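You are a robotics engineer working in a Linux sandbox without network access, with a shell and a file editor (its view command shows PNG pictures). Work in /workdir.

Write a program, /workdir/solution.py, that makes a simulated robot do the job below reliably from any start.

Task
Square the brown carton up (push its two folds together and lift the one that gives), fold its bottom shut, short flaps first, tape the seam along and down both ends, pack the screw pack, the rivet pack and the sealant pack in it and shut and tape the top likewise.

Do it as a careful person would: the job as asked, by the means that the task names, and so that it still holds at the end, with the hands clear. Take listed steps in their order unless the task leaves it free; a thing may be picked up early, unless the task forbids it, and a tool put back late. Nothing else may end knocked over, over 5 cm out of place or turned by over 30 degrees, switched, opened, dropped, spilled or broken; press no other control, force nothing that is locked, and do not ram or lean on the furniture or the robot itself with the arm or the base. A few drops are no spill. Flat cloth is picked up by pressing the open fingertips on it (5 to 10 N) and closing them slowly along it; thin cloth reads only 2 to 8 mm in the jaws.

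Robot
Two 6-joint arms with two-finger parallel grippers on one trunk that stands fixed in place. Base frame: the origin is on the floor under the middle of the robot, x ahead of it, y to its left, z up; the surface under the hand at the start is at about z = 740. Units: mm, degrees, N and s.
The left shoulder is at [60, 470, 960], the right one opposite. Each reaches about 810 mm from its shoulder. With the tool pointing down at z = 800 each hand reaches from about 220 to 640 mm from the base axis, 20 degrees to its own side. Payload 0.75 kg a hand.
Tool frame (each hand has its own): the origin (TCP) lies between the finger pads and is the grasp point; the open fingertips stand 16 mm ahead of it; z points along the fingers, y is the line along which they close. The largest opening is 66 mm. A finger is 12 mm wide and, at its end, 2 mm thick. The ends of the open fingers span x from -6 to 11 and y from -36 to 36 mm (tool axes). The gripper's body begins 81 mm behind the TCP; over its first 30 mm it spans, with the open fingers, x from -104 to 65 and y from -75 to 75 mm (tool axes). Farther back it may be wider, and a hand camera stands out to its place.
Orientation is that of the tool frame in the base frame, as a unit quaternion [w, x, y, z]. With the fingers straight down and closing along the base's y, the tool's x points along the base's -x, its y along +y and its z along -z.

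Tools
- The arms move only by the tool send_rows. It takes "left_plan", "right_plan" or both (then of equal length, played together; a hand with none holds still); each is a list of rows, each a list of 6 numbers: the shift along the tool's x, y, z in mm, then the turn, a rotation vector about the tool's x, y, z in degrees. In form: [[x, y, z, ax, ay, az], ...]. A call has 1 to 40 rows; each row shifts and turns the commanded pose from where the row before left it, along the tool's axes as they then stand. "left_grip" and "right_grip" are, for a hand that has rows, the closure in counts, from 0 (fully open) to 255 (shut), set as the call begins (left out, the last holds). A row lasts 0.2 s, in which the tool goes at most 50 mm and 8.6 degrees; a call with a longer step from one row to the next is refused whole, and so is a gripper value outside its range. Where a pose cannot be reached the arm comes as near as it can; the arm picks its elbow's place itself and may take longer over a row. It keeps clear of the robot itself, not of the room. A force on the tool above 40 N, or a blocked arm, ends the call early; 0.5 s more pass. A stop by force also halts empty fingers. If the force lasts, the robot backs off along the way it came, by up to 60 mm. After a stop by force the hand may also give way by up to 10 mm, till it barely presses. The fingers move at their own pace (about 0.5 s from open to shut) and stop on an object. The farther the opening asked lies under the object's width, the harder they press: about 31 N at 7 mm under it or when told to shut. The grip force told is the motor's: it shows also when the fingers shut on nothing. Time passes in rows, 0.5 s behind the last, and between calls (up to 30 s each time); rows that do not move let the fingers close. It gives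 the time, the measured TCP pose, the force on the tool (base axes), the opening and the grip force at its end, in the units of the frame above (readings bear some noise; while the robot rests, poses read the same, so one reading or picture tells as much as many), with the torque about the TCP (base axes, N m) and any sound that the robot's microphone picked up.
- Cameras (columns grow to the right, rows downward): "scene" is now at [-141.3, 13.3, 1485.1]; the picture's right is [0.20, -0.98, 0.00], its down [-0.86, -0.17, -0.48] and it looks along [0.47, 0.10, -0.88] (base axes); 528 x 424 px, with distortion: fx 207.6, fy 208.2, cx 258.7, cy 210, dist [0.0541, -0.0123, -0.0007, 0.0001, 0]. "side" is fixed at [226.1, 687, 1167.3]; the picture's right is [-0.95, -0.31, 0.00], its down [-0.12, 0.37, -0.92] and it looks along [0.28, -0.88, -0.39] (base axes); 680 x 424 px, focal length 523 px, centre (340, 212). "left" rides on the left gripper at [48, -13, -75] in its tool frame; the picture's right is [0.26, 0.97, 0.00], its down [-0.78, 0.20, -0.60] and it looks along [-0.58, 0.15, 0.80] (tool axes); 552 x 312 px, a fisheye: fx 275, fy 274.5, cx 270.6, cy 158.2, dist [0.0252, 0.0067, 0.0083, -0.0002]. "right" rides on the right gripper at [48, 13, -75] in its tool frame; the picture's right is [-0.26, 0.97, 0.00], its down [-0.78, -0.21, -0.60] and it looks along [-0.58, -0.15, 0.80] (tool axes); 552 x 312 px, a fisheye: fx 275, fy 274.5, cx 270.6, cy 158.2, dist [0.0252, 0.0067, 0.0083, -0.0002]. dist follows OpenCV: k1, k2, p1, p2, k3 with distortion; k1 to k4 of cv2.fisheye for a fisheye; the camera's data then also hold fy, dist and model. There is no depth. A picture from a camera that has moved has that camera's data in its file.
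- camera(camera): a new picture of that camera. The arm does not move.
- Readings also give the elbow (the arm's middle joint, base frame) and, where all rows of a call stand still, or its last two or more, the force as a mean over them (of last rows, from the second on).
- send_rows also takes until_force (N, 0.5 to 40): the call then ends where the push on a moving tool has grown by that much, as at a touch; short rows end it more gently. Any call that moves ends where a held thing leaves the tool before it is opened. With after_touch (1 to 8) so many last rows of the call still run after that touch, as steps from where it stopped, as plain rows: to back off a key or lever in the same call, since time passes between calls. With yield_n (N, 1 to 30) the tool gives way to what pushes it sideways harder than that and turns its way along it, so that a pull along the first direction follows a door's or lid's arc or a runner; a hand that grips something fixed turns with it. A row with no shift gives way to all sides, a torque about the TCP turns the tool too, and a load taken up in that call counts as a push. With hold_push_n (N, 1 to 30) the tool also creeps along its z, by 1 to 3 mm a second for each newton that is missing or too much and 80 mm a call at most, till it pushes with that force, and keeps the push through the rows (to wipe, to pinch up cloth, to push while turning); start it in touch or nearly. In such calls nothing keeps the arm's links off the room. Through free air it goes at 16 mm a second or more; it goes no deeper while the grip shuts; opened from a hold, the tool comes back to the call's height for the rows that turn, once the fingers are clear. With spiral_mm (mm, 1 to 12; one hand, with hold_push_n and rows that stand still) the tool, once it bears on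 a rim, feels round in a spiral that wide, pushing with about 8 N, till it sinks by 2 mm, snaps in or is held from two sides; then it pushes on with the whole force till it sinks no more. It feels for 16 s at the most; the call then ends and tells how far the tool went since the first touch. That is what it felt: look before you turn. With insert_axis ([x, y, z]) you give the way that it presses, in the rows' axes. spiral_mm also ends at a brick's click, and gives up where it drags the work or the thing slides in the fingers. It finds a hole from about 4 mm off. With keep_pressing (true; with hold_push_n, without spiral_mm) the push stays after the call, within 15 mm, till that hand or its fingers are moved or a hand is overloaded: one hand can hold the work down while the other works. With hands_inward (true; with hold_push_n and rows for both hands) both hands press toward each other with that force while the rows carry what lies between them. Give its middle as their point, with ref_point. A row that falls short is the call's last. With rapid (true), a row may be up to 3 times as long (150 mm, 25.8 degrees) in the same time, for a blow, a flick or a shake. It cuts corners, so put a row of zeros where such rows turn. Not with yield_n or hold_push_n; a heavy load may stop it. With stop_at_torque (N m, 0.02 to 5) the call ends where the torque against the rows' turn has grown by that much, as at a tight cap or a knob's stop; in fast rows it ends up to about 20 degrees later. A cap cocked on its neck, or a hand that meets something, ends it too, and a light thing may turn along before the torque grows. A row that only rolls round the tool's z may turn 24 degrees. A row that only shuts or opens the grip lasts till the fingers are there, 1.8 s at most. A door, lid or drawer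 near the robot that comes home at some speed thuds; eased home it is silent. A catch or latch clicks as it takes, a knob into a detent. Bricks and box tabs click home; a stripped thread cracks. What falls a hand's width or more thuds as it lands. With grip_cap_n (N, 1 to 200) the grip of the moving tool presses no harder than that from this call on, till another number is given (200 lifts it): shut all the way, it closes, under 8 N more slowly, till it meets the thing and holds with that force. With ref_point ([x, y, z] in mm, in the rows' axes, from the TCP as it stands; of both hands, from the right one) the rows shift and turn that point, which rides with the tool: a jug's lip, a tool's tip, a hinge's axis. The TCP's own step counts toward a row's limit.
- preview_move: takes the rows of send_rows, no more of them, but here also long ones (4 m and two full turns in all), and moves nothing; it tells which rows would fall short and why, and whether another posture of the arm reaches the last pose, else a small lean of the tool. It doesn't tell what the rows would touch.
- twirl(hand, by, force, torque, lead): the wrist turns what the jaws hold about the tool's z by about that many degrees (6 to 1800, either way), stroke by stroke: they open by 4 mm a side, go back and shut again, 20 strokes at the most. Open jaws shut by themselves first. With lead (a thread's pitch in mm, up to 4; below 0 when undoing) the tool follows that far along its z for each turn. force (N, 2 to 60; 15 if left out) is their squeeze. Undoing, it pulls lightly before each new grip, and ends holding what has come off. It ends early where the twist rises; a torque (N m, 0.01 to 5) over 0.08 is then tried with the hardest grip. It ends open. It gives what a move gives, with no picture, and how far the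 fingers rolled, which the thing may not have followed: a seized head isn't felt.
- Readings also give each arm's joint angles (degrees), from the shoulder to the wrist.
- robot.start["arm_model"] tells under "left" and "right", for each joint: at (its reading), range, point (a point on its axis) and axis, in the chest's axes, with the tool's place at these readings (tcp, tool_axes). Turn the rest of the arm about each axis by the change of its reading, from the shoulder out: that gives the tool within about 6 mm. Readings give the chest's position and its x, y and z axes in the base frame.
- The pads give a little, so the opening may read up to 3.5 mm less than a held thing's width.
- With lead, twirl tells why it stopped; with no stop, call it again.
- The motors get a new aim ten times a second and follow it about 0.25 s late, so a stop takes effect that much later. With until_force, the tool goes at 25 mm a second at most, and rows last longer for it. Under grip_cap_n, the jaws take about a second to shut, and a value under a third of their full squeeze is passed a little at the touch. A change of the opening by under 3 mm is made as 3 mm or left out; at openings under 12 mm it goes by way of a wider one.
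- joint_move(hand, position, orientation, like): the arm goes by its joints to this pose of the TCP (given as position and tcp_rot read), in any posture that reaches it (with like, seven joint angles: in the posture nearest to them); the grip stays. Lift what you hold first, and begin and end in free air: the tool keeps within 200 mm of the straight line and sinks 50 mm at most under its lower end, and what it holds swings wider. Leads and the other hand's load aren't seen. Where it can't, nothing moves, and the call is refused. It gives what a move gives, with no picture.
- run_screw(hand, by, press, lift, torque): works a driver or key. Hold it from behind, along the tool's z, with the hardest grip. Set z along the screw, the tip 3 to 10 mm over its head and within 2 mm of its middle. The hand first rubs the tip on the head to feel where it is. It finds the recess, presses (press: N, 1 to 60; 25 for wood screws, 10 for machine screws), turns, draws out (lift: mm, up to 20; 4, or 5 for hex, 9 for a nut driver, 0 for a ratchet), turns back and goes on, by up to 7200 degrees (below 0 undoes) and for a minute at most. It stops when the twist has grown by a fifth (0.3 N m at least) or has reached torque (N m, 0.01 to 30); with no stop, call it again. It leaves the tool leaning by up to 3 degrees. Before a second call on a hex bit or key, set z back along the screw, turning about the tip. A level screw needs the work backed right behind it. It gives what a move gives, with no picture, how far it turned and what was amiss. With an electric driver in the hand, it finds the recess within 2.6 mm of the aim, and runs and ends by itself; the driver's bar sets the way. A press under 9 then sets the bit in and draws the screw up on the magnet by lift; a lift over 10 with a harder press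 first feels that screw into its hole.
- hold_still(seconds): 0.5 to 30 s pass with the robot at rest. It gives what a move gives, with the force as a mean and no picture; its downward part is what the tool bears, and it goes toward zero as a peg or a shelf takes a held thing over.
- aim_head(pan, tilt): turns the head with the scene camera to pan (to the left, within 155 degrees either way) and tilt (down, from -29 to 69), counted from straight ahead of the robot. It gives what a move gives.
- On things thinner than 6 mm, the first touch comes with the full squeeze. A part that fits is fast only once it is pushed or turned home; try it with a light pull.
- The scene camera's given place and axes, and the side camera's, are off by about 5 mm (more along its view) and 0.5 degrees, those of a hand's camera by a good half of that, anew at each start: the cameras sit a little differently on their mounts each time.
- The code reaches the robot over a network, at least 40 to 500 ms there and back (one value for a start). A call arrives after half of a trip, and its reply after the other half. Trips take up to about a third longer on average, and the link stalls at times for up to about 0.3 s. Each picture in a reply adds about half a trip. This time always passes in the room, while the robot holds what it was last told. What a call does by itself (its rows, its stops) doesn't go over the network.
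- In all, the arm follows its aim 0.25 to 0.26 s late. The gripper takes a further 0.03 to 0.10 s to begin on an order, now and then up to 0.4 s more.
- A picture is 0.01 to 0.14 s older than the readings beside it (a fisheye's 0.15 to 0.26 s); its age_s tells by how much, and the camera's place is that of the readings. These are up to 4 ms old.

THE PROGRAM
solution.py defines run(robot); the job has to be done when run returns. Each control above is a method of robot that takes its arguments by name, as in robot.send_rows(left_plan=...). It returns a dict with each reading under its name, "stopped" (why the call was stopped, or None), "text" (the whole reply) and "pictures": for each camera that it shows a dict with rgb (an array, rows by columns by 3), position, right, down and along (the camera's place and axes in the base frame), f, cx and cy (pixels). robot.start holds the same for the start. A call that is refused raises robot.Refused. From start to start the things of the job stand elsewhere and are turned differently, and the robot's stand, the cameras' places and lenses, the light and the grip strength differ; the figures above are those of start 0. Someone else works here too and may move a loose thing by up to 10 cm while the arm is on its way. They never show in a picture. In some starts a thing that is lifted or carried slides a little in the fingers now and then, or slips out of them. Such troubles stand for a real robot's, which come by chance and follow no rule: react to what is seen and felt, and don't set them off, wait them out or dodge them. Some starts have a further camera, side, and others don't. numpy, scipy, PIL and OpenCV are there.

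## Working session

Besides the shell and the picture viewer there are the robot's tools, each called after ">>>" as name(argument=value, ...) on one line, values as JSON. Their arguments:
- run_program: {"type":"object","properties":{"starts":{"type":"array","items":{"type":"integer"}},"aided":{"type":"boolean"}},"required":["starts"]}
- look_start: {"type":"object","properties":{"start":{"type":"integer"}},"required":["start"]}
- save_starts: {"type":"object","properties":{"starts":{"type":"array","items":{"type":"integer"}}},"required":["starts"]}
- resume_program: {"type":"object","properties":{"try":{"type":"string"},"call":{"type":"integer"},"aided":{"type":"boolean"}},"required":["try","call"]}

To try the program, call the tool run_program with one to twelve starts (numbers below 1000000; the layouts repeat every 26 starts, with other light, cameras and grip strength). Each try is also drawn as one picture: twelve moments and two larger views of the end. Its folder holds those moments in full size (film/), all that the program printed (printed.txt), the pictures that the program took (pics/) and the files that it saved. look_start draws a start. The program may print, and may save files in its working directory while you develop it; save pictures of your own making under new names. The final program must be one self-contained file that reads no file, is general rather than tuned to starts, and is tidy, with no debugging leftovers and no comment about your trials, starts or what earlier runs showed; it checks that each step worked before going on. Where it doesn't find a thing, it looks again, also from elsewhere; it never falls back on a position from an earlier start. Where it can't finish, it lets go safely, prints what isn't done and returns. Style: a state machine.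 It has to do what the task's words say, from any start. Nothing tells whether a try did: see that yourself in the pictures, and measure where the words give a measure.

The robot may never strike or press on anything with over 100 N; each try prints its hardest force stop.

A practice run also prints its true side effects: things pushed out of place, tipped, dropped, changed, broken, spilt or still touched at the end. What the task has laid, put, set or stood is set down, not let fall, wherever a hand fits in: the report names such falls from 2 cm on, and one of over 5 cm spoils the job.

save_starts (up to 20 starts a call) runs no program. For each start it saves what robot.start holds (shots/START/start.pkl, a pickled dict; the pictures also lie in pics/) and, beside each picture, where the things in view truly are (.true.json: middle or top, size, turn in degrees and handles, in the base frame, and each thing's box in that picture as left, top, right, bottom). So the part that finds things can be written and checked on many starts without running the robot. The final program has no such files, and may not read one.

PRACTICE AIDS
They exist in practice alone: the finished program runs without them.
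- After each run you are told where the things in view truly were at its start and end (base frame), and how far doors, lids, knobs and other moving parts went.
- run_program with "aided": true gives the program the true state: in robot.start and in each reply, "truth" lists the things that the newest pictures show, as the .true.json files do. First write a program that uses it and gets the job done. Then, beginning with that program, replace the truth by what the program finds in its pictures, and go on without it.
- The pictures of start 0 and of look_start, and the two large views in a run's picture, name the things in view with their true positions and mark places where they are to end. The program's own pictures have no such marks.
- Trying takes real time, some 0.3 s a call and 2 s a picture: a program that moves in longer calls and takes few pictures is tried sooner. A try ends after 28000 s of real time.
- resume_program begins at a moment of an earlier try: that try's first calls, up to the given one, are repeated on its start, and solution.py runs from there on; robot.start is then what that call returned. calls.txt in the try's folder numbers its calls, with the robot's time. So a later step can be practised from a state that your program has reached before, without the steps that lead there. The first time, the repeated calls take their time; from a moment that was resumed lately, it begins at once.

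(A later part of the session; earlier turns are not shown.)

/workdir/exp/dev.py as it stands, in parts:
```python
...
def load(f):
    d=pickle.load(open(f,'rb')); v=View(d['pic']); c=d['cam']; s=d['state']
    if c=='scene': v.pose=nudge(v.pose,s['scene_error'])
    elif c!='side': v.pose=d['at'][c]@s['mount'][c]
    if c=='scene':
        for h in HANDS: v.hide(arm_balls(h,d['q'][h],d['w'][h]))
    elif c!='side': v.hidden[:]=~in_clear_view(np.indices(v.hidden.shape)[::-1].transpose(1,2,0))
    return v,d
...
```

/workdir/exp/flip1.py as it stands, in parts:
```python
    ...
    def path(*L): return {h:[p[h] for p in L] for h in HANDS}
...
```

```bash
cd /workdir && cat src/fit.py src/view.py; cat exp/aid.py exp/dev.py exp/sq_test.py
```

```text
# ---------------------------------------------------------------- fitting solid things to pictures

def silhouette(view, solids):
    """How many of some convex solids, each given by its corners, cover each pixel; two at the most."""
    blank = np.zeros(view.light.shape, np.uint8)
    hulls = [cv2.convexHull((16 * view.project(corners)).astype(np.int32)) for corners in solids]
    return np.minimum(sum(cv2.fillConvexPoly(blank.copy(), hull, 1, shift=4) for hull in hulls), 2)


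class Fit:
    """Fits a thing to the pixels of its colour. `solids` gives its convex parts for the numbers x, y, yaw and maybe more."""

    def __init__(self, view, colour, solids):
        self.view, self.colour, self.solids = view, colour.astype(np.float32), solids

    def slide(self, numbers, reach):
        """The best place within some millimetres for the silhouette as it is, and its score."""
        view, solids = self.view, self.solids(*numbers)
        cover, middle = silhouette(view, solids), np.concatenate(solids).mean(0)
        around = cv2.distanceTransform((cover == 0).astype(np.uint8), cv2.DIST_L2, 3) < 20 * view.scale(middle)
        (u, v, w, h), r = cv2.boundingRect(around.astype(np.uint8)), int(reach * view.scale(middle))
        if not w:
            return 0.0, numbers
        evidence = np.pad((self.colour - 0.4) * (1 - view.hidden), r)[v:v + h + 2 * r, u:u + w + 2 * r]
        pattern = np.where(cover > 0, cover, -1.5 * around)[v:v + h, u:u + w].astype(np.float32)
        _, score, _, corner = cv2.minMaxLoc(cv2.matchTemplate(evidence, pattern, cv2.TM_CCORR))
        shift = view.at_height(view.project(middle) + corner - r, middle[2]) - middle
        return score, np.r_[numbers[:2] + shift[:2], numbers[2:]]

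    def search(self, guesses, reach):
        rough = sorted((self.slide(vec(*guess), reach) for guess in guesses), key=lambda found: -found[0])
        return max((self.slide(numbers, 15) for _, numbers in rough[:20]), key=lambda found: found[0])[1]

    def rim(self, numbers):
        """Unhidden points of the silhouette's rim, as weights of the solids' corners, with their pixels and outward normals."""
        view, solids = self.view, self.solids(*numbers)
        corners, first, weights, normals = np.concatenate(solids), 0, [], []
        pixels, one = view.project(corners), np.eye(len(corners))
        for solid in solids:
            hull = first + cv2.convexHull(pixels[first:first + len(solid)].astype(np.float32), returnPoints=False).ravel()
            for a, b in zip(hull, np.roll(hull, -1)):
                du, dv = pixels[b] - pixels[a]
                count = int(np.hypot(du, dv) / 2.5)
                weights += [one[a] + (k + 0.5) / count * (one[b] - one[a]) for k in range(count)]
                normals += [unit((dv, -du)) for _ in range(count)]
            first += len(solid)
        weights, normals = np.array(weights), np.array(normals)
        pixels = view.project(weights @ corners)
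        covered = sample(silhouette(view, solids), pixels + (1.5 + 3 * view.scale(corners[0])) * normals) > 0
        free = ~covered & (sample(view.hidden, pixels + 2 * normals, 1) + sample(view.hidden, pixels - 2 * normals, 1) < 0.5)
        return weights[free], pixels[free], normals[free]

    def refine(self, numbers, spread):
        """The numbers with which the rim lies on the colour's border, and the share of the rim that then does."""
        view, start, share = self.view, numbers, 0.0
        near = 1 + view.scale(self.solids(*numbers)[0][0])
        for reach in near * vec(5, 3, 2, 2):
            weights, pixels, normals = self.rim(numbers)
            if len(pixels) < 10:
                return numbers, 0.0
            scan = Scan(pixels, normals, reach)
            at_border = ramp(np.maximum(scan(self.colour, -2), scan(self.colour, -3.5)) - scan(self.colour, 2.5), 0.1, 0.5)
            step = np.linalg.norm(scan(view.hues, 0.75) - scan(view.hues, -0.75), axis=2)
            i, found, normals = scan.best(np.sqrt(step) * at_border * (scan(view.hidden, 2) < 0.5), 0.25)
            errors = lambda n: ((view.project(weights[i] @ np.concatenate(self.solids(*n))) - found) * normals).sum(1)
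            numbers = least_squares(lambda n: np.r_[errors(n) * 3 / reach, (n - start) / spread], numbers, loss="cauchy", x_scale=spread, max_nfev=8).x
            share = (np.abs(errors(numbers)) < near).sum() / len(pixels)
        return numbers, share


def colour_of(name, view, place):
    """How much each pixel has the colour of a pack or of the gun's red parts, judged against what lies around a place."""
    def around(image, percent):
        return np.percentile(np.r_[0, (values := view.ground_map(image * (1 - view.hidden), place, (160, 160), 5))[values != 0]], percent)

    if name == GUN:
        return ramp(view.red - view.yellow, 0.3, 0.6)
    if name == "rivet pack":
        return ramp(view.yellow - 1.5 * view.red, 0.15, 0.5) * ramp(view.red, -0.05, 0.05)
    if name == "screw pack":
        return ramp(around(view.brown, 50) - view.brown, 0.12, 0.35) * ramp(view.light, 0.15, 0.3)
    white = view.light * (np.abs(view.brown) < 0.22)
    dim, bright = around(white, (50, 98))
    return ramp(white, 0.8 * dim + 0.2 * bright, 0.45 * dim + 0.55 * bright)


def coloured_parts(name, pose):
    if name == GUN:
        handle = np.concatenate([CORNERS * half for half in ((64, 11.5, 11.4), (64, 7.5, 15.4))]) + (-86.7, -18, 0)
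        return [pose @ handle, pose @ [(36.5 + 37 * cosd(a), 9.7 + 37 * sind(a), 24.5) for a in range(0, 360, 15)]]
    corners = pack_block(name, pose).corners()
    return [corners, corners[1::2]]


def find_thing(view, name, guess, reach, yaws):
    """Pose of a pack or the gun near a guess, on the same level, and how well it fits."""
    level = lambda x, y, yaw: Pose((x, y, guess.p[2]), turn(Z, yaw))
    fit = Fit(view, colour_of(name, view, guess), lambda *numbers: coloured_parts(name, level(*numbers)))
    numbers = vec(*guess.p[:2], yaw_of(guess))
    for far in (reach, 20):
        numbers = fit.search([(*numbers[:2], yaw_of(guess) + yaw) for yaw in yaws], far)
    numbers, share = fit.refine(numbers, vec(20, 20, 10))
    return level(*numbers), share


def find_carton(view, guess, reach, yaws=(0,), corners=(0,)):
    """The carton near a guess, with its flaps as in that, and how well it fits."""
    shape = lambda x, y, yaw, corner=guess.corner: guess.but(place=on_bench(x, y, yaw), corner=corner)
    fit = Fit(view, view.card, lambda *numbers: [panel.corners() for panel in shape(*numbers).panels()])
    count = 3 + (len(corners) > 1)
    numbers = fit.search([(*guess.place.p[:2], yaw_of(guess.place) + yaw, guess.corner + corner)[:count] for yaw in yaws for corner in corners], reach)
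    numbers, share = fit.refine(numbers, vec(20, 20, 8, 10)[:count])
    return shape(*numbers), share
# ---------------------------------------------------------------- cameras

def without_cast(rgb):
    """A picture with its nearly grey parts made grey."""
    tints = (rgb / rgb.mean(2, keepdims=True))[(np.ptp(np.log(rgb), axis=2) < 0.22) & (rgb.mean(2) > 40)]
    return rgb / np.median(tints, axis=0) if len(tints) else rgb


class View:
    """A picture with the camera that took it."""

    def __init__(self, picture):
        self.rgb = np.asarray(picture["rgb"], np.uint8)
        R = np.column_stack([picture["right"], picture["down"], picture["along"]])
        self.pose = Pose(picture["position"], Rotation.from_matrix(R).as_matrix())
        self.focal = vec(picture["f"], picture.get("fy", picture["f"]))
        self.centre = vec(picture["cx"], picture["cy"])
        self.fisheye = picture.get("model") == "fisheye"
        self.dist = np.array(list(picture.get("dist", [])) + [0.0] * 5)[:5]
        self.smooth = without_cast(cv2.GaussianBlur(self.rgb.astype(np.float32), (0, 0), 0.7) + 4)
        logs = np.log(self.smooth)
        self.red, self.yellow = logs[..., 0] - logs[..., 1], logs[..., 1] - logs[..., 2]
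        self.brown, self.off_brown = 0.55 * self.red + 0.83 * self.yellow, 0.83 * self.red - 0.55 * self.yellow
        self.light = self.smooth.max(2) / np.float32(np.percentile(self.smooth, 85))
        self.hues = np.dstack([3 * np.diff(self.smooth), self.smooth.mean(2)]) / self.smooth.mean()
        self.card = (ramp(self.brown, 0.21, 0.29) * ramp(self.brown, 0.66, 0.58) * ramp(np.abs(self.off_brown), 0.08, 0.05)
                     * ramp(self.light, 0.15, 0.25))
        self.dark = cv2.morphologyEx(((self.light < 0.55) & (self.brown < 0.25)).astype(np.float32), cv2.MORPH_OPEN,
                                     np.ones((5, 5)))
        self.hidden = np.zeros(self.light.shape, np.float32)

    def project(self, points):
        c = (np.asarray(points, float) - self.pose.p) @ self.pose.R
        k = self.dist
        if self.fisheye:
            r = np.maximum(np.hypot(c[..., 0], c[..., 1]), 1e-9)
            t = np.arctan2(r, c[..., 2])
            s = t * (1 + k[0] * t ** 2 + k[1] * t ** 4 + k[2] * t ** 6 + k[3] * t ** 8) / r
            return c[..., :2] * s[..., None] * self.focal + self.centre
        depth = np.maximum(c[..., 2], 1e-3)
        x, y = c[..., 0] / depth, c[..., 1] / depth
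        r2 = np.minimum(x * x + y * y, 4.0)
        s = 1 + k[0] * r2 + k[1] * r2 ** 2 + k[4] * r2 ** 3
        u = x * s + 2 * k[2] * x * y + k[3] * (r2 + 2 * x * x)
        v = y * s + k[2] * (r2 + 2 * y * y) + 2 * k[3] * x * y
        return np.stack([u, v], -1) * self.focal + self.centre

    def scale(self, point):
        """Pixels per millimetre at a point."""
        offset = point - self.pose.p
        return self.focal[0] / (np.linalg.norm(offset) if self.fisheye else max(offset @ self.pose.R[:, 2], 50))

    def hide(self, balls):
        """Marks the pixels that the robot's own parts, given as balls, may hide."""
        for centre, radius in balls:
            cv2.circle(self.hidden, self.project(centre).round().astype(int).tolist(), int(radius * self.scale(centre) + 1), 1, -1)

    def rays(self, pixels):
        pixels = np.asarray(pixels, float)
        K = np.array([[self.focal[0], 0, self.centre[0]], [0, self.focal[1], self.centre[1]], [0, 0, 1]])
        flat = pixels.reshape(-1, 1, 2)
        n = cv2.fisheye.undistortPoints(flat, K, self.dist[:4]) if self.fisheye else cv2.undistortPoints(flat, K, self.dist)
        d = np.concatenate([n.reshape(-1, 2), np.ones((len(flat), 1))], 1) @ self.pose.R.T
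        return (d / np.linalg.norm(d, axis=1, keepdims=True)).reshape(pixels.shape[:-1] + (3,))

    def at_height(self, pixels, z):
        d = self.rays(pixels)
        return self.pose.p + d * ((z - self.pose.p[2]) / d[..., 2])[..., None]

    def ground_map(self, image, pose, half, cell):
        """An image of this view laid out on the x-y plane of a pose: rows along x, columns along y."""
        x, y = np.meshgrid(*(np.arange(-h, h + cell / 2, cell) for h in half), indexing="ij")
        return sample(image, self.project(pose @ np.stack([x, y, 0 * x], -1)))


def sample(image, pixels, outside=0):
    pixels = np.asarray(pixels, np.float32)
    grid = pixels if pixels.ndim == 3 else pixels[None]
    values = cv2.remap(image, grid[..., 0], grid[..., 1], cv2.INTER_LINEAR, borderValue=outside)
    return values if pixels.ndim == 3 else values[0]


def ramp(value, zero, one):
    return np.clip((value - zero) / (one - zero), 0, 1)
# truth-backed seeing and a runner with checkpoints
from geo import *
import dev, traceback
def fake(j): return j.robot.r.__class__.__name__=='Fake'
def truth_carton(S,old=None,off=-3*X):
    t=S['brown carton']; f=vec(*t['centre'])+off
    th=next((S[k]['now'] for k in('left wall','right wall') if k in S),180-S['back wall']['now'] if 'back wall' in S else 90)
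    ang=lambda names:[S[n+' flap']['now'] if n+' flap' in S else (old.upper[k] if old else 0) for k,n in enumerate(names)]
    if t['tilt']<20: return Carton(on_bench(*f[:2],t['yaw'])@Pose((85*cosd(th),0,0)),1,th,old.upper if old else [0]*4)
    yaw=wrap(t['yaw']+80,180)-80; P=on_bench(*f[:2],yaw); half=vec(85*cosd(th),85*sind(th)+1.8,0)
    if abs(wrap(t['yaw']-yaw))<90 and f[2]>830: return Carton(P@Pose(half),0,th,ang(['left bottom','right bottom','front bottom','back bottom']),0)
    return Carton(P@Pose(half*(1,-1,1)),0,180-th,ang(['left top','right top','back top','front top']),90)
def offset(j): return getattr(j,'off',-3*X)
_fc=dev.find_carton; _ft=dev.find_thing; SHARES=[]
def _w(f):
    def g(*a,**k): r=f(*a,**k); SHARES.append(round(r[1],2)); return r
    return g
dev.find_carton=_w(_fc); dev.find_thing=_w(_ft)
def shares(): o=' '.join(map(str,SHARES)); SHARES.clear(); return o
_see_carton=Job.see_carton
def see_carton(j,*a,**k):
    c=j.carton.but(**k)
    if fake(j): j.carton=c; return c
    try: n=_see_carton(j,*a,**k)
    finally: tell(j)
    d=c.place.inv()@n.place; o=f'      carton {ints(n.place.p[:2])} y{yaw_of(n.place):.0f} c{n.corner:.0f} moved {ints([*d.p[:2],yaw_of(d)])} fit {shares()}'
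    if 'brown carton' in j.robot.seen:
        T=truth_carton(j.robot.seen,c,offset(j)); e=T.place.inv()@n.place; o+=f' err {ints([*e.p[:2],yaw_of(e),n.corner-T.corner])}'
    log(o); return n
Job.see_carton=see_carton
def report(j,n):
    t=j.robot.seen.get(n if n!=GUN else 'red tape gun'); P=j.things[n]
    return f' {n[:3]} {ints([*P.p,yaw_of(P)])}'+(f' err {ints([*(P.p-t["centre"]-offset(j))[:2],wrap(yaw_of(P)-t["yaw"]-90*(n!=GUN),180)])}' if t else '')
_see=Job.see
def see(j,*names):
    if fake(j):
        for n in names: j.things.setdefault(n,on_bench(443,-568,16)+29*Z if n==GUN else Pose(RESTS[list(PACKS).index(n)]))
        return
    try: _see(j,*names)
    finally: log('     ',*[report(j,n) for n in names if n in j.things],'fit',shares())
Job.see=see
_closely=Job.see_closely
def see_closely(j,n,h):
    if fake(j): return True
    P=j.things[n]; r=_closely(j,n,h); log('      close',report(j,n),'moved',ints((j.things[n].p-P.p)[:2]),'fit',shares()); return r
Job.see_closely=see_closely
_see_flat=Job.see_flat
def see_flat(j):
    if fake(j): j.flat=FLAT_PLACE if hasattr(j,'_f') else j.flat; j._f=1; return j.flat
    r=_see_flat(j); tell(j); return r
Job.see_flat=see_flat
def resettle(j): j.arms.unsettled=set(HANDS); j.arms.friction={h:FRICTION for h in HANDS}; j.park(*HANDS)
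def play(j,first,last=None):
    s=getattr(j,first); N=[]
    try:
        for _ in range(45):
            if not s: break
            n=s.__name__; N.append(n); assert N.count(n)<8,'loop'; log('--',n); s=s(); mark(j,'after '+n)
            if n==last: break
    except Exception: log(*[l.strip()[-60:] for l in traceback.format_exc().split('\n') if 'src/' in l][:3]); log('!!',traceback.format_exc().split('\n')[-2]); fake(j) and print('!! FAILED',traceback.format_exc()[-300:]); peek(j,'scene')
PANEL=[s+p for s in 'LRNF' for p in ('wall','up','low')]
def near(hand,T,w,carton,lim=8,skip=()):
    o=[]; B=carton.panels()
    for n,c in hand_parts(hand,w).items():
        p=T@cloud(c,9)
        o+=[f'{n}/{k}:{d:.0f}' for k,b in zip(PANEL,B) if (d:=b.distance(p))<lim and f'{n[:3]}/{k}' not in skip]
    return ' '.join(o)
_take=Job.take
def take(j,*a,**k):
    if fake(j): j.robot.r.least=20
    r=_take(j,*a,**k); log('      take',r)
    if fake(j): j.robot.r.least=3
    return r
Job.take=take
def inspect(j):
    "close pictures of both end walls"
    T=j.carton.pose()
    for h in HANDS:
        s=OWN_SIDE[h]
        j.arms.go(42,grip={h:OPEN},**{h:aim_cam(j,h,T@(s*260,0,110),T@(s*110,0,20),nod=10)}); j.robot.camera(camera=h)
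        j.arms.go(42,**{h:PARK})

_seat=Job.see_seat
def see_seat(j):
    if fake(j): j.seat=np.zeros(3); return j.seat
    r=_seat(j); t=j.robot.seen.get('red tape gun')
    if t: ax=j.arms.at('right').R.T@(vec(*t['centre'])-t['handles'][0]); log(f"      true droop {np.degrees(np.arctan2(ax[2],ax[0])):.0f}")
    return r
Job.see_seat=see_seat
# loads the sources into one namespace
import sys, pickle, json, os, glob
ORDER=open('/workdir/src/ORDER').read().split()
for _n in ORDER: exec(compile(open(f'/workdir/src/{_n}.py').read(),f'/workdir/src/{_n}.py','exec'))
np.set_printoptions(precision=1,suppress=True,linewidth=200)
def log(*a):
    with open('log.txt','a') as f: print(*a,file=f)
def short(n): return ''.join('K' if w=='back' else w[0] for w in n.split())
class Proxy:
    """counts and logs the calls, keeps pictures with the calibrated state"""
    def __init__(s,robot): s.r=robot; s.start=robot.start; s.Refused=robot.Refused; s.n=0; s.job=None; s.seen={}; s.quiet=False; s.ex=[]; s.clock=0
    def __getattr__(s,name):
        def call(**kw):
            r=getattr(s.r,name)(**kw); s.n+=1; j=s.job
            if name=='camera':
                c=kw['camera']; p=r['pictures'][c]; T=r.get('truth') or []
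                T={t['name'].replace('brown carton ',''):t for t in (T['things'] if isinstance(T,dict) else T)}; s.seen.update(T)
                cv2.imwrite(f'p{s.n:03d}_{c}.png',np.asarray(p['rgb'])[:,:,::-1])
                pickle.dump(dict(pic=p,truth=T,cam=c,at={h:j.arms.at(h) for h in HANDS},q={h:j.arms.joints(h) for h in HANDS},w=j.arms.width,state=state(j)[0]),open(f'p{s.n:03d}_{c}.pkl','wb'))
            elif name=='send_rows':
                s.seen={}; s.clock=r['clock']
                s.ex+=[l.replace('the force on the tool ','').split('; the comm')[0].replace('approached as far as the arm can','').replace(' (1 is at the shoulder)','').replace('(the readings are from after the stop)','') for l in r['text'].split('\n') if not l.startswith(('clock','left_','right_','chest','head','left joints','right joints','stops so far'))]
            return r
        return call
def ints(v): return '['+' '.join(str(int(round(x))) for x in v)+']'
_move=Arms.move
def _logged(a,*p,**k):
    P=a.robot; P.ex=[]; ok=_move(a,*p,**k); o=f"#{P.n} t{P.clock:.0f}"
    for h in HANDS:
        if h in k or h in (k.get('grip') or {}):
            T,G=a.at(h),a.aim(h); o+=f" {h[0].upper()}{ints(T.p)} e{ints(T.p-G.p)} a{np.linalg.norm(rotvec(G.R.T@T.R)):.0f} F{ints(a.force[h])} w{a.width[h]:.0f}"
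            if ok: open('joints2.txt','a').write(json.dumps([h,P.n,a.goal[h].tolist(),a.joints(h).tolist(),a.give[h].tolist(),a.drift[h].tolist(),a.force[h].tolist()])+'\n')
    if any(P.ex) or not P.quiet: log(o,*P.ex)
    return ok
Arms.move=_logged
def state(j): return {k:v for k,v in j.__dict__.items() if k not in('robot','arms')},{k:v for k,v in j.arms.__dict__.items() if k in('zero','command','angles','goal','give','drift','unsettled','friction')}
def begin(robot,resume=None):
    P=Proxy(robot); j=Job(P); P.job=j
    if resume:
        P.n,(a,b)=pickle.load(open(glob.glob(f'/workdir/runs/{resume[0]}*/ck_{resume[1]}.pkl')[0],'rb')); j.__dict__.update(a); j.arms.__dict__.update(b)
        if 'goal' not in b:
            for h in HANDS: j.arms.goal[h]=min(postures(h,b['command'][h]),key=lambda q:np.abs(q-b.get('angles',j.arms.angles)[h]).sum())+b['zero'][h]
    return j
def mark(j,name=''):
    j.arms.read(j.robot.hold_still(seconds=0.5)); pickle.dump((j.robot.n,state(j)),open(f'ck_{j.robot.n}.pkl','wb')); log('== checkpoint',j.robot.n,name)
def peek(j,*cams):
    for c in dict.fromkeys(c if c!='side' or c in j.robot.start['pictures'] else 'scene' for c in cams): j.robot.camera(camera=c)
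    tell(j)
def tell(j):
    o=f'   truth@{j.robot.n}:'
    for n,t in sorted(j.robot.seen.items()):
        if 'now' in t and (abs(t['now'])>2.5 and short(n)!='Kw'): o+=f" {short(n)}={t['now']:.0f}"
        elif n in('brown carton','red tape gun'): o+=f" [{n.split()[-1]} {' '.join(str(int(x)) for x in t['centre'])} y{t['yaw']:.0f} t{t['tilt']:.0f}]"
    log(o)
def load(f):
    d=pickle.load(open(f,'rb')); v=View(d['pic']); c=d['cam']; s=d['state']
    if c=='scene': v.pose=nudge(v.pose,s['scene_error'])
    elif c!='side': v.pose=d['at'][c]@s['mount'][c]
    if c=='scene':
        for h in HANDS: v.hide(arm_balls(h,d['q'][h],d['w'][h]))
    elif c!='side': v.hidden[:]=~in_clear_view(np.indices(v.hidden.shape)[::-1].transpose(1,2,0))
    return v,d
def aim_cam(j,hand,eye,at,nod=8,near=None):
    best=None
    for roll in range(0,360,10):
        T=Pose(eye,axes(vec(*at)-eye,x=turn(Z,roll)@X))@MOUNT[hand].inv(); T=T.about(vec(*eye),T.R[:,1],-nod)
        q=j.arms.solve(hand,T,PARK,margin=8)
        if q is None or q[4]<15: continue
        c=np.abs(q-PARK).sum()-T.p[2]
        if best is None or c<best[0]: best=(c,q)
    return best[1]
def true_box(j,cam='scene'):
    "frame of the standing carton from the truth: centre on the bench, x along the seam to the right; and the wall angle"
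    peek(j,cam); S=j.robot.seen; f=vec(*S['brown carton']['centre'])-3*X; yaw=S['brown carton']['yaw']
    th=next((S[k]['now'] for k in('left wall','right wall') if k in S),90)
    return on_bench(*f[:2],yaw)@Pose((0,86.8,0)),th

def true_top(j,cam='scene'):
    "frame of the upper opening from the truth (standing carton, either end up)"
    peek(j,cam); S=j.robot.seen; c={k:vec(*S[n]['centre']) for k,n in dict(f='brown carton',K='back wall',l='left wall',r='right wall').items() if n in S}
    m=(c['f']+c['K'])/2 if 'K' in c and 'f' in c else (c['l']+c['r'])/2
    yaw=wrap(S['brown carton']['yaw']+80,180)-80
    return on_bench(*(m+getattr(j,'off',-3*X))[:2],yaw)+(183.2 if m[2]>830 else 99)*Z
from aid import *
def test(j):
    arms, flat = j.arms, j.flat; j.robot.quiet=True
    beside = lambda gap, height,lt=13,rt=11: dict(left=on_left_fold(flat, gap, height,lt), right=on_right_fold(flat, 3, rt, gap=gap) + height * Z)
    arms.go(grip=dict(left=45, right=45), **{h: arms.posture(h, pose) for h, pose in beside(16, 70).items()})
    arms.settle(*HANDS)
    for lt,rt in ((13,11),(8,11),(3,11),(8,7),(8,15),(18,11),(13,11)):
        flat=j.flat=refine_flat(j.look('scene'),flat)
        arms.go(15, **beside(12, 8,lt,rt))
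        arms.go(4, left=[on_left_fold(flat, 12, tilt=lt,force=-6 * Z), on_left_fold(flat, tilt=lt,force=3 * X - 6 * Z)], right=[beside(g, 0,lt,rt)["right"] for g in (12, 0)])
        def lift(step,*stages): arms.go(step, left=[on_left_fold(flat, tilt=lt, force=f * X - 6 * Z) for c, f in stages], right=[on_right_fold(flat, c,rt,f) for c,f in stages])
        o=f'{lt} {rt}:'
        for f in (9,13,18):
            lift(4,(3,f/2),(3,f),(3,f),(8,f),(13,f))
            j.robot.camera(camera='side' if SIDE_CAM else 'scene'); S=j.robot.seen; c=truth_carton(S).corner if 'brown carton' in S else -1; t=S.get('brown carton',{}).get('tilt')
            o+=f' F{f}: c{c:.0f} t{t} Fy{arms.force["left"][1]:.0f}/{arms.force["right"][1]:.0f} zL{arms.at("left").p[2]:.0f};'
            lift(4,(13,5),(3,3),(3,0))
            if 8<c<80: break
        log(o); arms.go(15, **beside(12, 8,lt,rt))
SIDE_CAM=True
```

```bash
cd /workdir && cat src/calib.py; ls runs | tail -30; cat lg.sh brief.py dry.py
```

```text
# ---------------------------------------------------------------- fitting outlines to pictures

MOUNT = {"left": Pose((48.2, -12.9, -74.4), from_rotvec((-31.13, -23.98, 72.42))),
         "right": Pose((48.2, 12.9, -74.4), from_rotvec((-25.68, -33.38, 100.82)))}


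def nudge(pose, change):
    return pose @ Pose(change[:3], from_rotvec(change[3:6]))


class Outline:
    """Points on straight edges, each with the edge's direction and the side on which the outside lies."""

    def __init__(self, edges):
        rows = [(vec(*a) + f * (vec(*b) - a), unit(vec(*b) - a), out)
                for a, b, out, count in edges for f in (np.arange(count) + 0.5) / count]
        self.points, self.along, self.out = np.array(rows, float).transpose(1, 0, 2)

    def in_view(self, view, pose):
        pixels = view.project(pose @ self.points)
        along = view.project(pose @ (self.points + self.along)) - pixels
        normals = np.stack([-along[:, 1], along[:, 0]], 1) / (np.linalg.norm(along, axis=1, keepdims=True) + 1e-9)
        out = view.project(pose @ (self.points + self.out)) - pixels
        return pixels, normals * np.sign((out * normals).sum(1))[:, None]


class Scan:
    """Looks for an edge along short lines that cross the expected one."""

    def __init__(self, pixels, normals, reach):
        self.pixels, self.normals, self.reach = pixels, normals, reach
        self.steps = np.arange(-reach, reach + 0.1, 0.5)

    def __call__(self, image, offset, outside=0):
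        return sample(image, self.pixels[:, None] + (self.steps + offset)[None, :, None] * self.normals[:, None], outside)

    def border(self, mask, depth):
        """How much like the mask's border each place is."""
        return np.mean([self(mask, -d) - self(mask, d) for d in np.arange(0.5, depth)], 0)

    def contrast(self, view):
        return np.sqrt(np.linalg.norm(self(view.smooth, 1) - self(view.smooth, -1), axis=2) / 60)

    def best(self, score, least):
        """The lines that have an edge, its pixel on each, and their normals."""
        j = (score * np.exp(-0.5 * (self.steps / (1.5 * self.reach)) ** 2)).argmax(1)
        i = np.flatnonzero((score[np.arange(len(j)), j] > least) & (j > 0) & (j < len(self.steps) - 1))
        a, b, c = (score[i, j[i] + k] for k in (-1, 0, 1))
        along = self.steps[j[i]] + 0.5 * np.clip(0.5 * (a - c) / np.minimum(a - 2 * b + c, -1e-6), -1, 1)
        return i, self.pixels[i] + along[:, None] * self.normals[i], self.normals[i]


def flat_outline(slots):
    """Edges of the flat carton's upper layer, from the middle of the wall that lies underneath."""
    edges = []
    for s in (-1, 1):
        edges += [((-116.7, 50 * s, 7.4), (-116.7, 132.5 * s, 7.4), -X, 8), ((-116.7, 132.5 * s, 7.4), (47, 132.5 * s, 13.1), s * Y, 14),
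                  ((52.8, 136.3 * s, 13.3), (287, 136.3 * s, 13.3), s * Y, 20), ((287, 52 * s, 13.3), (287, 136.3 * s, 13.3), X, 8)]
        if slots:
            edges += [((47, 52 * s, 13.1), (47, 132 * s, 13.1), X, 8), ((52.8, 52 * s, 13.3), (52.8, 132 * s, 13.3), -X, 8)]
    return Outline(edges)


FLAT_RIM, FLAT_TOP, FLAT_MIDDLE = flat_outline(False), flat_outline(True), vec(85, 0, 12)
FINGERS = Outline([edge for s in (-1, 1) for edge in (((-3.5, 34 * s, 12), (-14, 36.7 * s, -20), -X, 8),
                                                      ((10.5, 38 * s, 8), (17.3, 48.5 * s, -22.3), X, 8))])


def match_flat(view, pose, reach):
    """Points of the flat carton's outline with the pixels and normals of the edges found near them."""
    outline = FLAT_RIM if reach > 6 else FLAT_TOP
    scan = Scan(*outline.in_view(view, pose), reach)
    if reach > 6:
        score = scan.border(view.card, 8)
    else:
        score = scan.contrast(view) * (scan(view.card, -2) > 0.6) * (scan(view.light, -2) > 0.85 * scan(view.light, -7))
    i, pixels, normals = scan.best(score * (scan(view.dark, 4, 1) < 0.5), 0.45)
    return outline.points[i], pixels, normals


def misses(view, pose, matches):
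    points, pixels, normals = matches
    return ((view.project(pose @ points) - pixels) * normals).sum(1)


def search_flat(view):
    """The flat carton's pose on the bench from one picture of the whole bench, or None."""
    best = (0.55, None)
    for yaw in range(-180, 0, 3):
        frame = on_bench(450, -200, yaw) + 12 * Z
        card = view.ground_map(view.card, frame, (800, 800), 8)
        score = 2.1 * cv2.blur(card, (33, 51)) - 1.5 * cv2.blur(card, (39, 57))
        i, j = np.unravel_index(score.argmax(), score.shape)
        if score[i, j] > best[0]:
            best = (score[i, j], frame @ Pose((8 * i - 800, 8 * j - 800, 0)))
    if best[1] is None:
        return None

    def slot_darkness(pose):
        strips = [view.ground_map(view.light, pose @ Pose((50, y, 13)), (16, 35), 2).mean(1) for y in (-92, 92)]
        return sum(np.median(strip) - strip.min() for strip in strips)

    return max((refine_flat(view, best[1] @ Pose(R=turn(Z, half)) @ Pose(-FLAT_MIDDLE)) for half in (0, 180)), key=slot_darkness)


def refine_flat(view, pose):
    start = vec(*pose.p[:2], heading(pose.R[:, 0]))
    x = start
    for reach in (8, 4, 2.5):
        matches = match_flat(view, on_bench(*x), reach)
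        x = least_squares(lambda x: np.r_[misses(view, on_bench(*x), matches) * 5 / reach, (x - start) / 30], x, loss="cauchy").x
    return on_bench(*x)


class Calibration:
    """Finds the joints' zero errors and the cameras' seats from pictures of the flat carton and of the fingers."""

    ARM_SPREAD = vec(1.8, 0.9, 0.9, 4, 2.5, 4, 3, 3, 5, 0.35, 0.35, 0.35)
    SPREAD = np.r_[ARM_SPREAD, ARM_SPREAD, 5, 5, 8, 0.5, 0.5, 0.5, 40, 40, 5]

    def __init__(self, scene, flat):
        self.scene, self.scene_pose, self.first_flat = scene, scene.pose, flat
        self.shots = []
        self.x = np.zeros(len(self.SPREAD))
        self.apply(self.x)

    def apply(self, x):
        x = x * self.SPREAD
        self.zero = {h: x[12 * k:12 * k + 6] for k, h in enumerate(HANDS)}
        self.mount = {h: nudge(MOUNT[h], x[12 * k + 6:]) for k, h in enumerate(HANDS)}
        self.scene_error = x[24:30]
        self.scene.pose = nudge(self.scene_pose, self.scene_error)
        self.flat = self.first_flat @ Pose((x[30], x[31], 0), turn(Z, x[32]))
        self.tools = [arm_points(hand, q + self.zero[hand])[2] for hand, q, _, _, _ in self.shots]
        for tool, (hand, _, view, _, _) in zip(self.tools, self.shots):
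            view.pose = tool @ self.mount[hand]

    def add(self, hand, q, view):
        """Takes in a hand camera's picture at read joint angles q, if the carton can be made out in it."""
        view.pose = MOUNT[hand]
        scan = Scan(*FINGERS.in_view(view, Pose()), 26)
        i, pixels, normals = scan.best(scan.border(view.light, 2) * (scan(view.dark, -4) > 0.5) * (scan(view.dark, -8) > 0.5)
                                       * (scan(view.dark, 5) + scan(view.dark, 14) < 0.5), 0.15)
        fingers = FINGERS.points[i], pixels, normals
        told, change = arm_points(hand, q + self.zero[hand])[2] @ self.mount[hand], np.zeros(6)
        for reach in (45, 25, 15, 8, 5, 3, 2.5):
            view.pose = nudge(told, change)
            matches = match_flat(view, self.flat, reach)

            def residuals(c):
                view.pose = nudge(told, c)
                return np.r_[misses(view, self.flat, matches) * 5 / reach, c[:3] / 15, c[3:] / 5]

            change = least_squares(residuals, change, loss="cauchy").x
        view.pose = nudge(told, change)
        good = np.abs(misses(view, self.flat, matches)) < 1.0
        if good.sum() >= 70:
            self.shots.append((hand, q, view, tuple(m[good] for m in matches), fingers))

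    def residuals(self, x):
        self.apply(x)
        parts = [x, misses(self.scene, self.flat, self.scene_matches)]
        for tool, (_, _, view, carton, fingers) in zip(self.tools, self.shots):
            parts += [misses(view, self.flat, carton) / 3, misses(view, tool, fingers) / 3]
        return np.concatenate(parts)

    def solve(self):
        """Fits all pictures together and drops those that disagree with the others."""
        while True:
            self.apply(self.x)
            self.scene_matches = match_flat(self.scene, refine_flat(self.scene, self.flat), 2.5)
            for loss in ("soft_l1", "cauchy"):
                self.x = least_squares(self.residuals, self.x, loss=loss, max_nfev=12).x
            self.apply(self.x)
            errors = [np.abs(misses(view, self.flat, carton)).mean() for _, _, view, carton, _ in self.shots]
            if max(errors, default=0) < 1.6:
                return errors
            del self.shots[int(np.argmax(errors))]
060_start75
061_start75
062_start75
063_start75
064_start75
065_start75
066_start26
066_start28
066_start30
066_start33
066_start34
066_start35
067_start26
068_start26
069_start26
070_start28
070_start31
070_start34
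070_start35
071_start34
072_start34
073_start75
074_start34
075_start75
076_start75
077_start75
078_start75
079_start75
080_start31
081_start31
#!/bin/bash
# lg.sh RUN from-pattern [to-pattern]: part of a run's log
sed -n "/$2/,/${3:-^NEVER}/p" $(ls -d /workdir/runs/$1*/ | tail -1)log.txt | sed 's/ *\[gun[^]]*t0\]//; s/^  */ /; s/== checkpoint/==/' | grep -v "^ truth@[0-9]*:$" | cut -c1-${W:-200}
#!/usr/bin/env python3
# one line per run: states passed, stops, the error at the end.  brief.py FIRST [LAST]
import sys,glob,re
a=int(sys.argv[1]); b=int(sys.argv[2]) if len(sys.argv)>2 else 9999
for d in sorted(glob.glob('/workdir/runs/*')):
    n=int(d.split('/')[-1][:3])
    if not a<=n<=b: continue
    try: L=open(d+'/log.txt').read().split('\n')
    except Exception: print(d,'no log'); continue
    o=[]
    for l in L:
        if l.startswith('-- '): o.append(''.join(w[:3] for w in l[3:].split('_')))
        elif l.startswith('== checkpoint'): o[-1]+=':'+l.split()[2]
        elif l.startswith('#') and re.search('stop|thud|reach|left the|crack',l): o.append('<'+l.split()[0]+' '+','.join(sorted(set(re.findall('stop|thud|reach|left the|crack',l))))+'>')
        elif re.match(r'\w*\.?(Trouble|\w+Error)|!!',l): o.append('**'+l[:90]+'**')
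    print(d.split('/')[-1],' '.join(o))
#!/usr/bin/env python3
# kinematic dry run of solution.py: prints the joint angles after each move with -v
import sys,os,runpy; sys.path.insert(0,'/workdir/exp'); os.makedirs('/tmp/dry',exist_ok=True); os.chdir('/tmp/dry'); open('log.txt','w')
import dev; from dev import *
class Fake:
    Refused=KeyError; least=3
    def __init__(s):
        s.start=pickle.load(open('/workdir/shots/75/start.pkl' if os.path.exists('/workdir/shots/75') else '/workdir/shots/23/start.pkl','rb')); s.a=Arms(s); s.t=0
    def reply(s,**k):
        r=dict(s.start,text='',stopped=None,clock=s.t)
        for h in HANDS:
            c=s.a.command[h]; q=s.a.angles[h]
            r.update({h+'_position':c.p,h+'_tcp_rot':np.roll(Rotation.from_matrix(c.R).as_quat(),1),h+'_joint angles':np.insert(q,2,0),h+'_gripper_width':s.a.width[h]})
        return r
    def send_rows(s,**k):
        o=''; QQ={}
        for h in HANDS:
            if h+'_grip' in k: s.a.width[h]=max(s.least,66*(1-k[h+'_grip']/255))
            Q=[]
            for row in k.get(h+'_plan',[]):
                s.a.command[h]=nudge(s.a.command[h],row); s.a.reading[h]=s.a.command[h]; s.a.angles[h]=s.a.joints(h); Q.append(s.a.angles[h])
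            if Q: QQ[h]=Q=np.array(Q); n=len(Q); o+=f' {h[0]} {s.a.command[h].p.round()} {Q[-1].round()} |J5|>{np.abs(Q[:,4]).min():.0f}'
        s.t+=n*.2+.7; assert s.t<1500
        import geo
        best=min(geo.apart(*[geo.body(h,QQ[h][i] if h in QQ else s.a.angles[h],s.a.width[h]) for h in HANDS]) for i in range(n))
        if best[0]<25: print(f't{s.t:.0f} !! arms gap',*best)
        for h in QQ:
            P=np.concatenate([arm_points(h,q)[2]@hand_points(round(s.a.width[h])) for q in QQ[h]]); d=ROBOT_TABLE.distance(P)
            if d<15 or P[:,2].min()<745: print(f't{s.t:.0f} !! {h} table {d:.0f} lowest {P[:,2].min():.0f}')
        if '-v' in sys.argv: print(f't{s.t:.0f}',' '.join(o.replace('.','').split()))
        return s.reply()
    def camera(s,camera):
        r=s.reply(); r['pictures']=dict(r['pictures']); r['pictures'].setdefault(camera,r['pictures']['scene']); r['truth']=s.truth; return r
    def __getattr__(s,n): return s.reply
F=Fake(); b=dev.begin
def begin(robot,resume=None):
    F.truth=[]
    if resume: F.truth=[t for f in sorted(glob.glob(f'/workdir/runs/{resume[0]}*/p[0-9]*.pkl')) if int(f.split('/p')[-1][:3])<=resume[1] for t in pickle.load(open(f,'rb'))['truth'].values()]
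    j=b(robot,resume); F.a.command=dict(j.arms.command); F.a.angles=dict(j.arms.angles)
    F.a.reading=dict(F.a.command)
    for h in HANDS: F.a.angles[h]=F.a.joints(h)
    j.arms.read(F.reply()); return j
dev.begin=begin
runpy.run_path('/workdir/solution.py')['run'](F); print('dry ok, time',round(F.t))
```

```bash
cd /workdir && cat runs/081*/log.txt | cut -c1-220 | tail -30; ls runs/081*/
```

```text
13 11: F9: c2 t3 Fy13/-10 zL758; F13: c2 t3 Fy15/-12 zL758; F18: c10 t1 Fy19/-18 zL758;
8 11: F9: c2 t3 Fy16/-8 zL757; F13: c2 t3 Fy19/-13 zL757; F18: c2 t3 Fy15/-18 zL757;
3 11: F9: c2 t3 Fy14/-8 zL756; F13: c2 t3 Fy20/-11 zL756; F18: c2 t3 Fy23/-17 zL756;
8 7: F9: c2 t3 Fy18/-8 zL757; F13: c2 t3 Fy17/-12 zL757; F18: c2 t3 Fy18/-18 zL757;
8 15: F9: c2 t3 Fy15/-8 zL757; F13: c2 t3 Fy18/-13 zL757; F18: c2 t3 Fy20/-17 zL757;
18 11: F9: c2 t2 Fy16/-8 zL758; F13: c2 t2 Fy3/0 zL764; F18: c2 t0 Fy3/1 zL762;
13 11: F9: c2 t3 Fy14/-8 zL758; F13: c2 t3 Fy13/-12 zL758; F18: c2 t1 Fy6/0 zL764;
calls.txt
film
film.png
joints2.txt
log.txt
p126_scene.pkl
p126_scene.png
p130_side.pkl
p130_side.png
p133_side.pkl
p133_side.png
p136_side.pkl
p136_side.png
p139_scene.pkl
p139_scene.png
p143_side.pkl
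p143_side.png
p146_side.pkl
p146_side.png
p149_side.pkl
p149_side.png
p152_scene.pkl
p152_scene.png
p156_side.pkl
p156_side.png
p159_side.pkl
p159_side.png
p162_side.pkl
p162_side.png
p165_scene.pkl
p165_scene.png
p169_side.pkl
p169_side.png
p172_side.pkl
p172_side.png
p175_side.pkl
p175_side.png
p178_scene.pkl
p178_scene.png
p182_side.pkl
p182_side.png
p185_side.pkl
p185_side.png
p188_side.pkl
p188_side.png
p191_scene.pkl
p191_scene.png
p195_side.pkl
p195_side.png
p198_side.pkl
p198_side.png
p201_side.pkl
p201_side.png
p204_scene.pkl
p204_scene.png
p208_side.pkl
p208_side.png
p211_side.pkl
p211_side.png
p214_side.pkl
p214_side.png
pics
printed.txt
solution.py
```

```bash
cd /workdir && python3 - <<'E'
import sys; sys.path.insert(0,'exp')
from dev import *
for f in ('p126_scene','p133_side','p136_side','p149_side'):
    d=pickle.load(open(f'runs/081_start31/{f}.pkl','rb'))
    print(f)
    for n,t in d['truth'].items():
        if 'wall' in n or n=='brown carton': print('  ',n,{k:v for k,v in t.items() if k not in('name','box','handles')})
E
for r in 070_start28 070_start31 070_start34 067_start26; do echo $r; W=170 ./lg.sh $r '-- square' 'carton ' | head -14 | tail -9; done
```

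```text
p126_scene
   brown carton {'centre': [441.0, -101.0, 742.0], 'size': [240.0, 101.0, 4.0], 'yaw': -79.0, 'tilt': 0, 'foot_top_z': [740.0, 743.0]}
   left wall {'centre': [435.0, -66.0, 749.0], 'moves': 'turns', 'axis': [-0.98, -0.19, 0.0], 'pivot': [451.0, -150.0, 750.0], 'now': 2.0, 'shut_open': [90.0, 0.0]}
   back wall {'centre': [473.0, -268.0, 752.0], 'moves': 'turns', 'axis': [-0.98, -0.19, 0.0], 'pivot': [495.0, -386.0, 750.0], 'now': 178.0, 'shut_open': [90.0, 0.0]}
p133_side
   brown carton {'centre': [436.0, -100.0, 749.0], 'size': [240.0, 101.0, 4.0], 'yaw': -79.0, 'tilt': 3, 'foot_top_z': [740.0, 758.0]}
   left wall {'centre': [430.0, -65.0, 754.0], 'moves': 'turns', 'axis': [-0.98, -0.18, 0.02], 'pivot': [446.0, -148.0, 760.0], 'now': 2.0, 'shut_open': [90.0, 0.0]}
   back wall {'centre': [468.0, -266.0, 767.0], 'moves': 'turns', 'axis': [-0.98, -0.18, 0.02], 'pivot': [490.0, -384.0, 772.0], 'now': 178.0, 'shut_open': [90.0, 0.0]}
p136_side
   brown carton {'centre': [437.0, -100.0, 742.0], 'size': [240.0, 101.0, 4.0], 'yaw': -79.0, 'tilt': 1, 'foot_top_z': [740.0, 745.0]}
   left wall {'centre': [431.0, -64.0, 760.0], 'moves': 'turns', 'axis': [-0.98, -0.18, 0.01], 'pivot': [447.0, -147.0, 773.0], 'now': 9.5, 'shut_open': [90.0, 0.0]}
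   back wall {'centre': [469.0, -265.0, 774.0], 'moves': 'turns', 'axis': [-0.98, -0.18, 0.01], 'pivot': [491.0, -383.0, 773.0], 'now': 170.5, 'shut_open': [90.0, 0.0]}
p149_side
   brown carton {'centre': [434.0, -99.0, 749.0], 'size': [240.0, 101.0, 4.0], 'yaw': -79.0, 'tilt': 3, 'foot_top_z': [740.0, 758.0]}
   left wall {'centre': [427.0, -65.0, 754.0], 'moves': 'turns', 'axis': [-0.98, -0.2, 0.0], 'pivot': [444.0, -148.0, 760.0], 'now': 2.0, 'shut_open': [90.0, 0.0]}
   back wall {'centre': [467.0, -265.0, 768.0], 'moves': 'turns', 'axis': [-0.98, -0.2, 0.0], 'pivot': [491.0, -383.0, 773.0], 'now': 178.0, 'shut_open': [90.0, 0.0]}
070_start28
-- square
#118 t226 L[399 31 831] e[-3 -2 3] a0 F[-4 5 1] w45 R[490 -410 833] e[-2 1 1] a0 F[2 0 2] w45
#119 t228 L[401 27 767] e[-2 -2 2] a1 F[-5 5 1] w45 R[489 -405 769] e[-3 2 0] a0 F[2 0 3] w45
#120 t230 L[406 21 763] e[1 4 5] a0 F[-8 13 11] w45 R[488 -396 761] e[-1 0 0] a0 F[2 0 3] w45
#121 t231 L[408 19 763] e[2 2 6] a0 F[-6 23 8] w45 R[488 -396 760] e[-1 0 -1] a0 F[6 -19 7] w45
 truth@122: [carton 434 -107 743 y-79 t0]
070_start31
-- square
#125 t251 L[405 39 831] e[-3 -1 4] a0 F[-5 6 1] w45 R[495 -405 833] e[0 0 1] a0 F[1 0 2] w44
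#126 t253 L[408 36 769] e[0 -1 3] a0 F[-4 6 3] w45 R[494 -401 771] e[0 0 2] a0 F[2 1 2] w44
#127 t255 L[406 22 759] e[-5 -3 2] a1 F[-5 9 3] w45 R[492 -390 762] e[0 -1 1] a0 F[2 -1 2] w45
#128 t257 L[407 21 760] e[-4 -3 2] a0 F[-5 22 4] w45 R[492 -390 762] e[0 -1 1] a1 F[6 -20 7] w45
 truth@129: [carton 441 -101 742 y-79 t0]
070_start34
#120 t230 L[429 20 764] e[6 2 6] a0 F[-8 25 8] w46 R[486 -399 759] e[-1 0 -1] a0 F[5 -18 2] w45
#122 t236 L[427 21 765] e[6 1 6] a1 F[2 5 6] w46 R[482 -377 845] e[0 -6 -1] a0 F[-1 -8 0] w45
 truth@123: lw=34
415.73640567658555 14.62248973472282
#125 t248 L[428 20 765] e[6 1 7] a1 F[-6 7 9] w46 R[486 -381 834] e[2 -2 2] a1 F[0 0 2] w45
 truth@126: lw=31
#127 t251 L[420 39 871] e[1 2 -6] a1 F[0 0 -3] w46 R[487 -394 960] e[1 -1 0] a0 F[-1 -1 -3] w45
#128 t255 L[375 470 1173] e[1 0 -1] a1 F[3 -1 3] w46 R[373 -473 1175] e[-1 -3 0] a0 F[0 0 -2] w45
 carton [450 -184] y-80 c28 moved [7 -3 1] fit 0.98
067_start26
```

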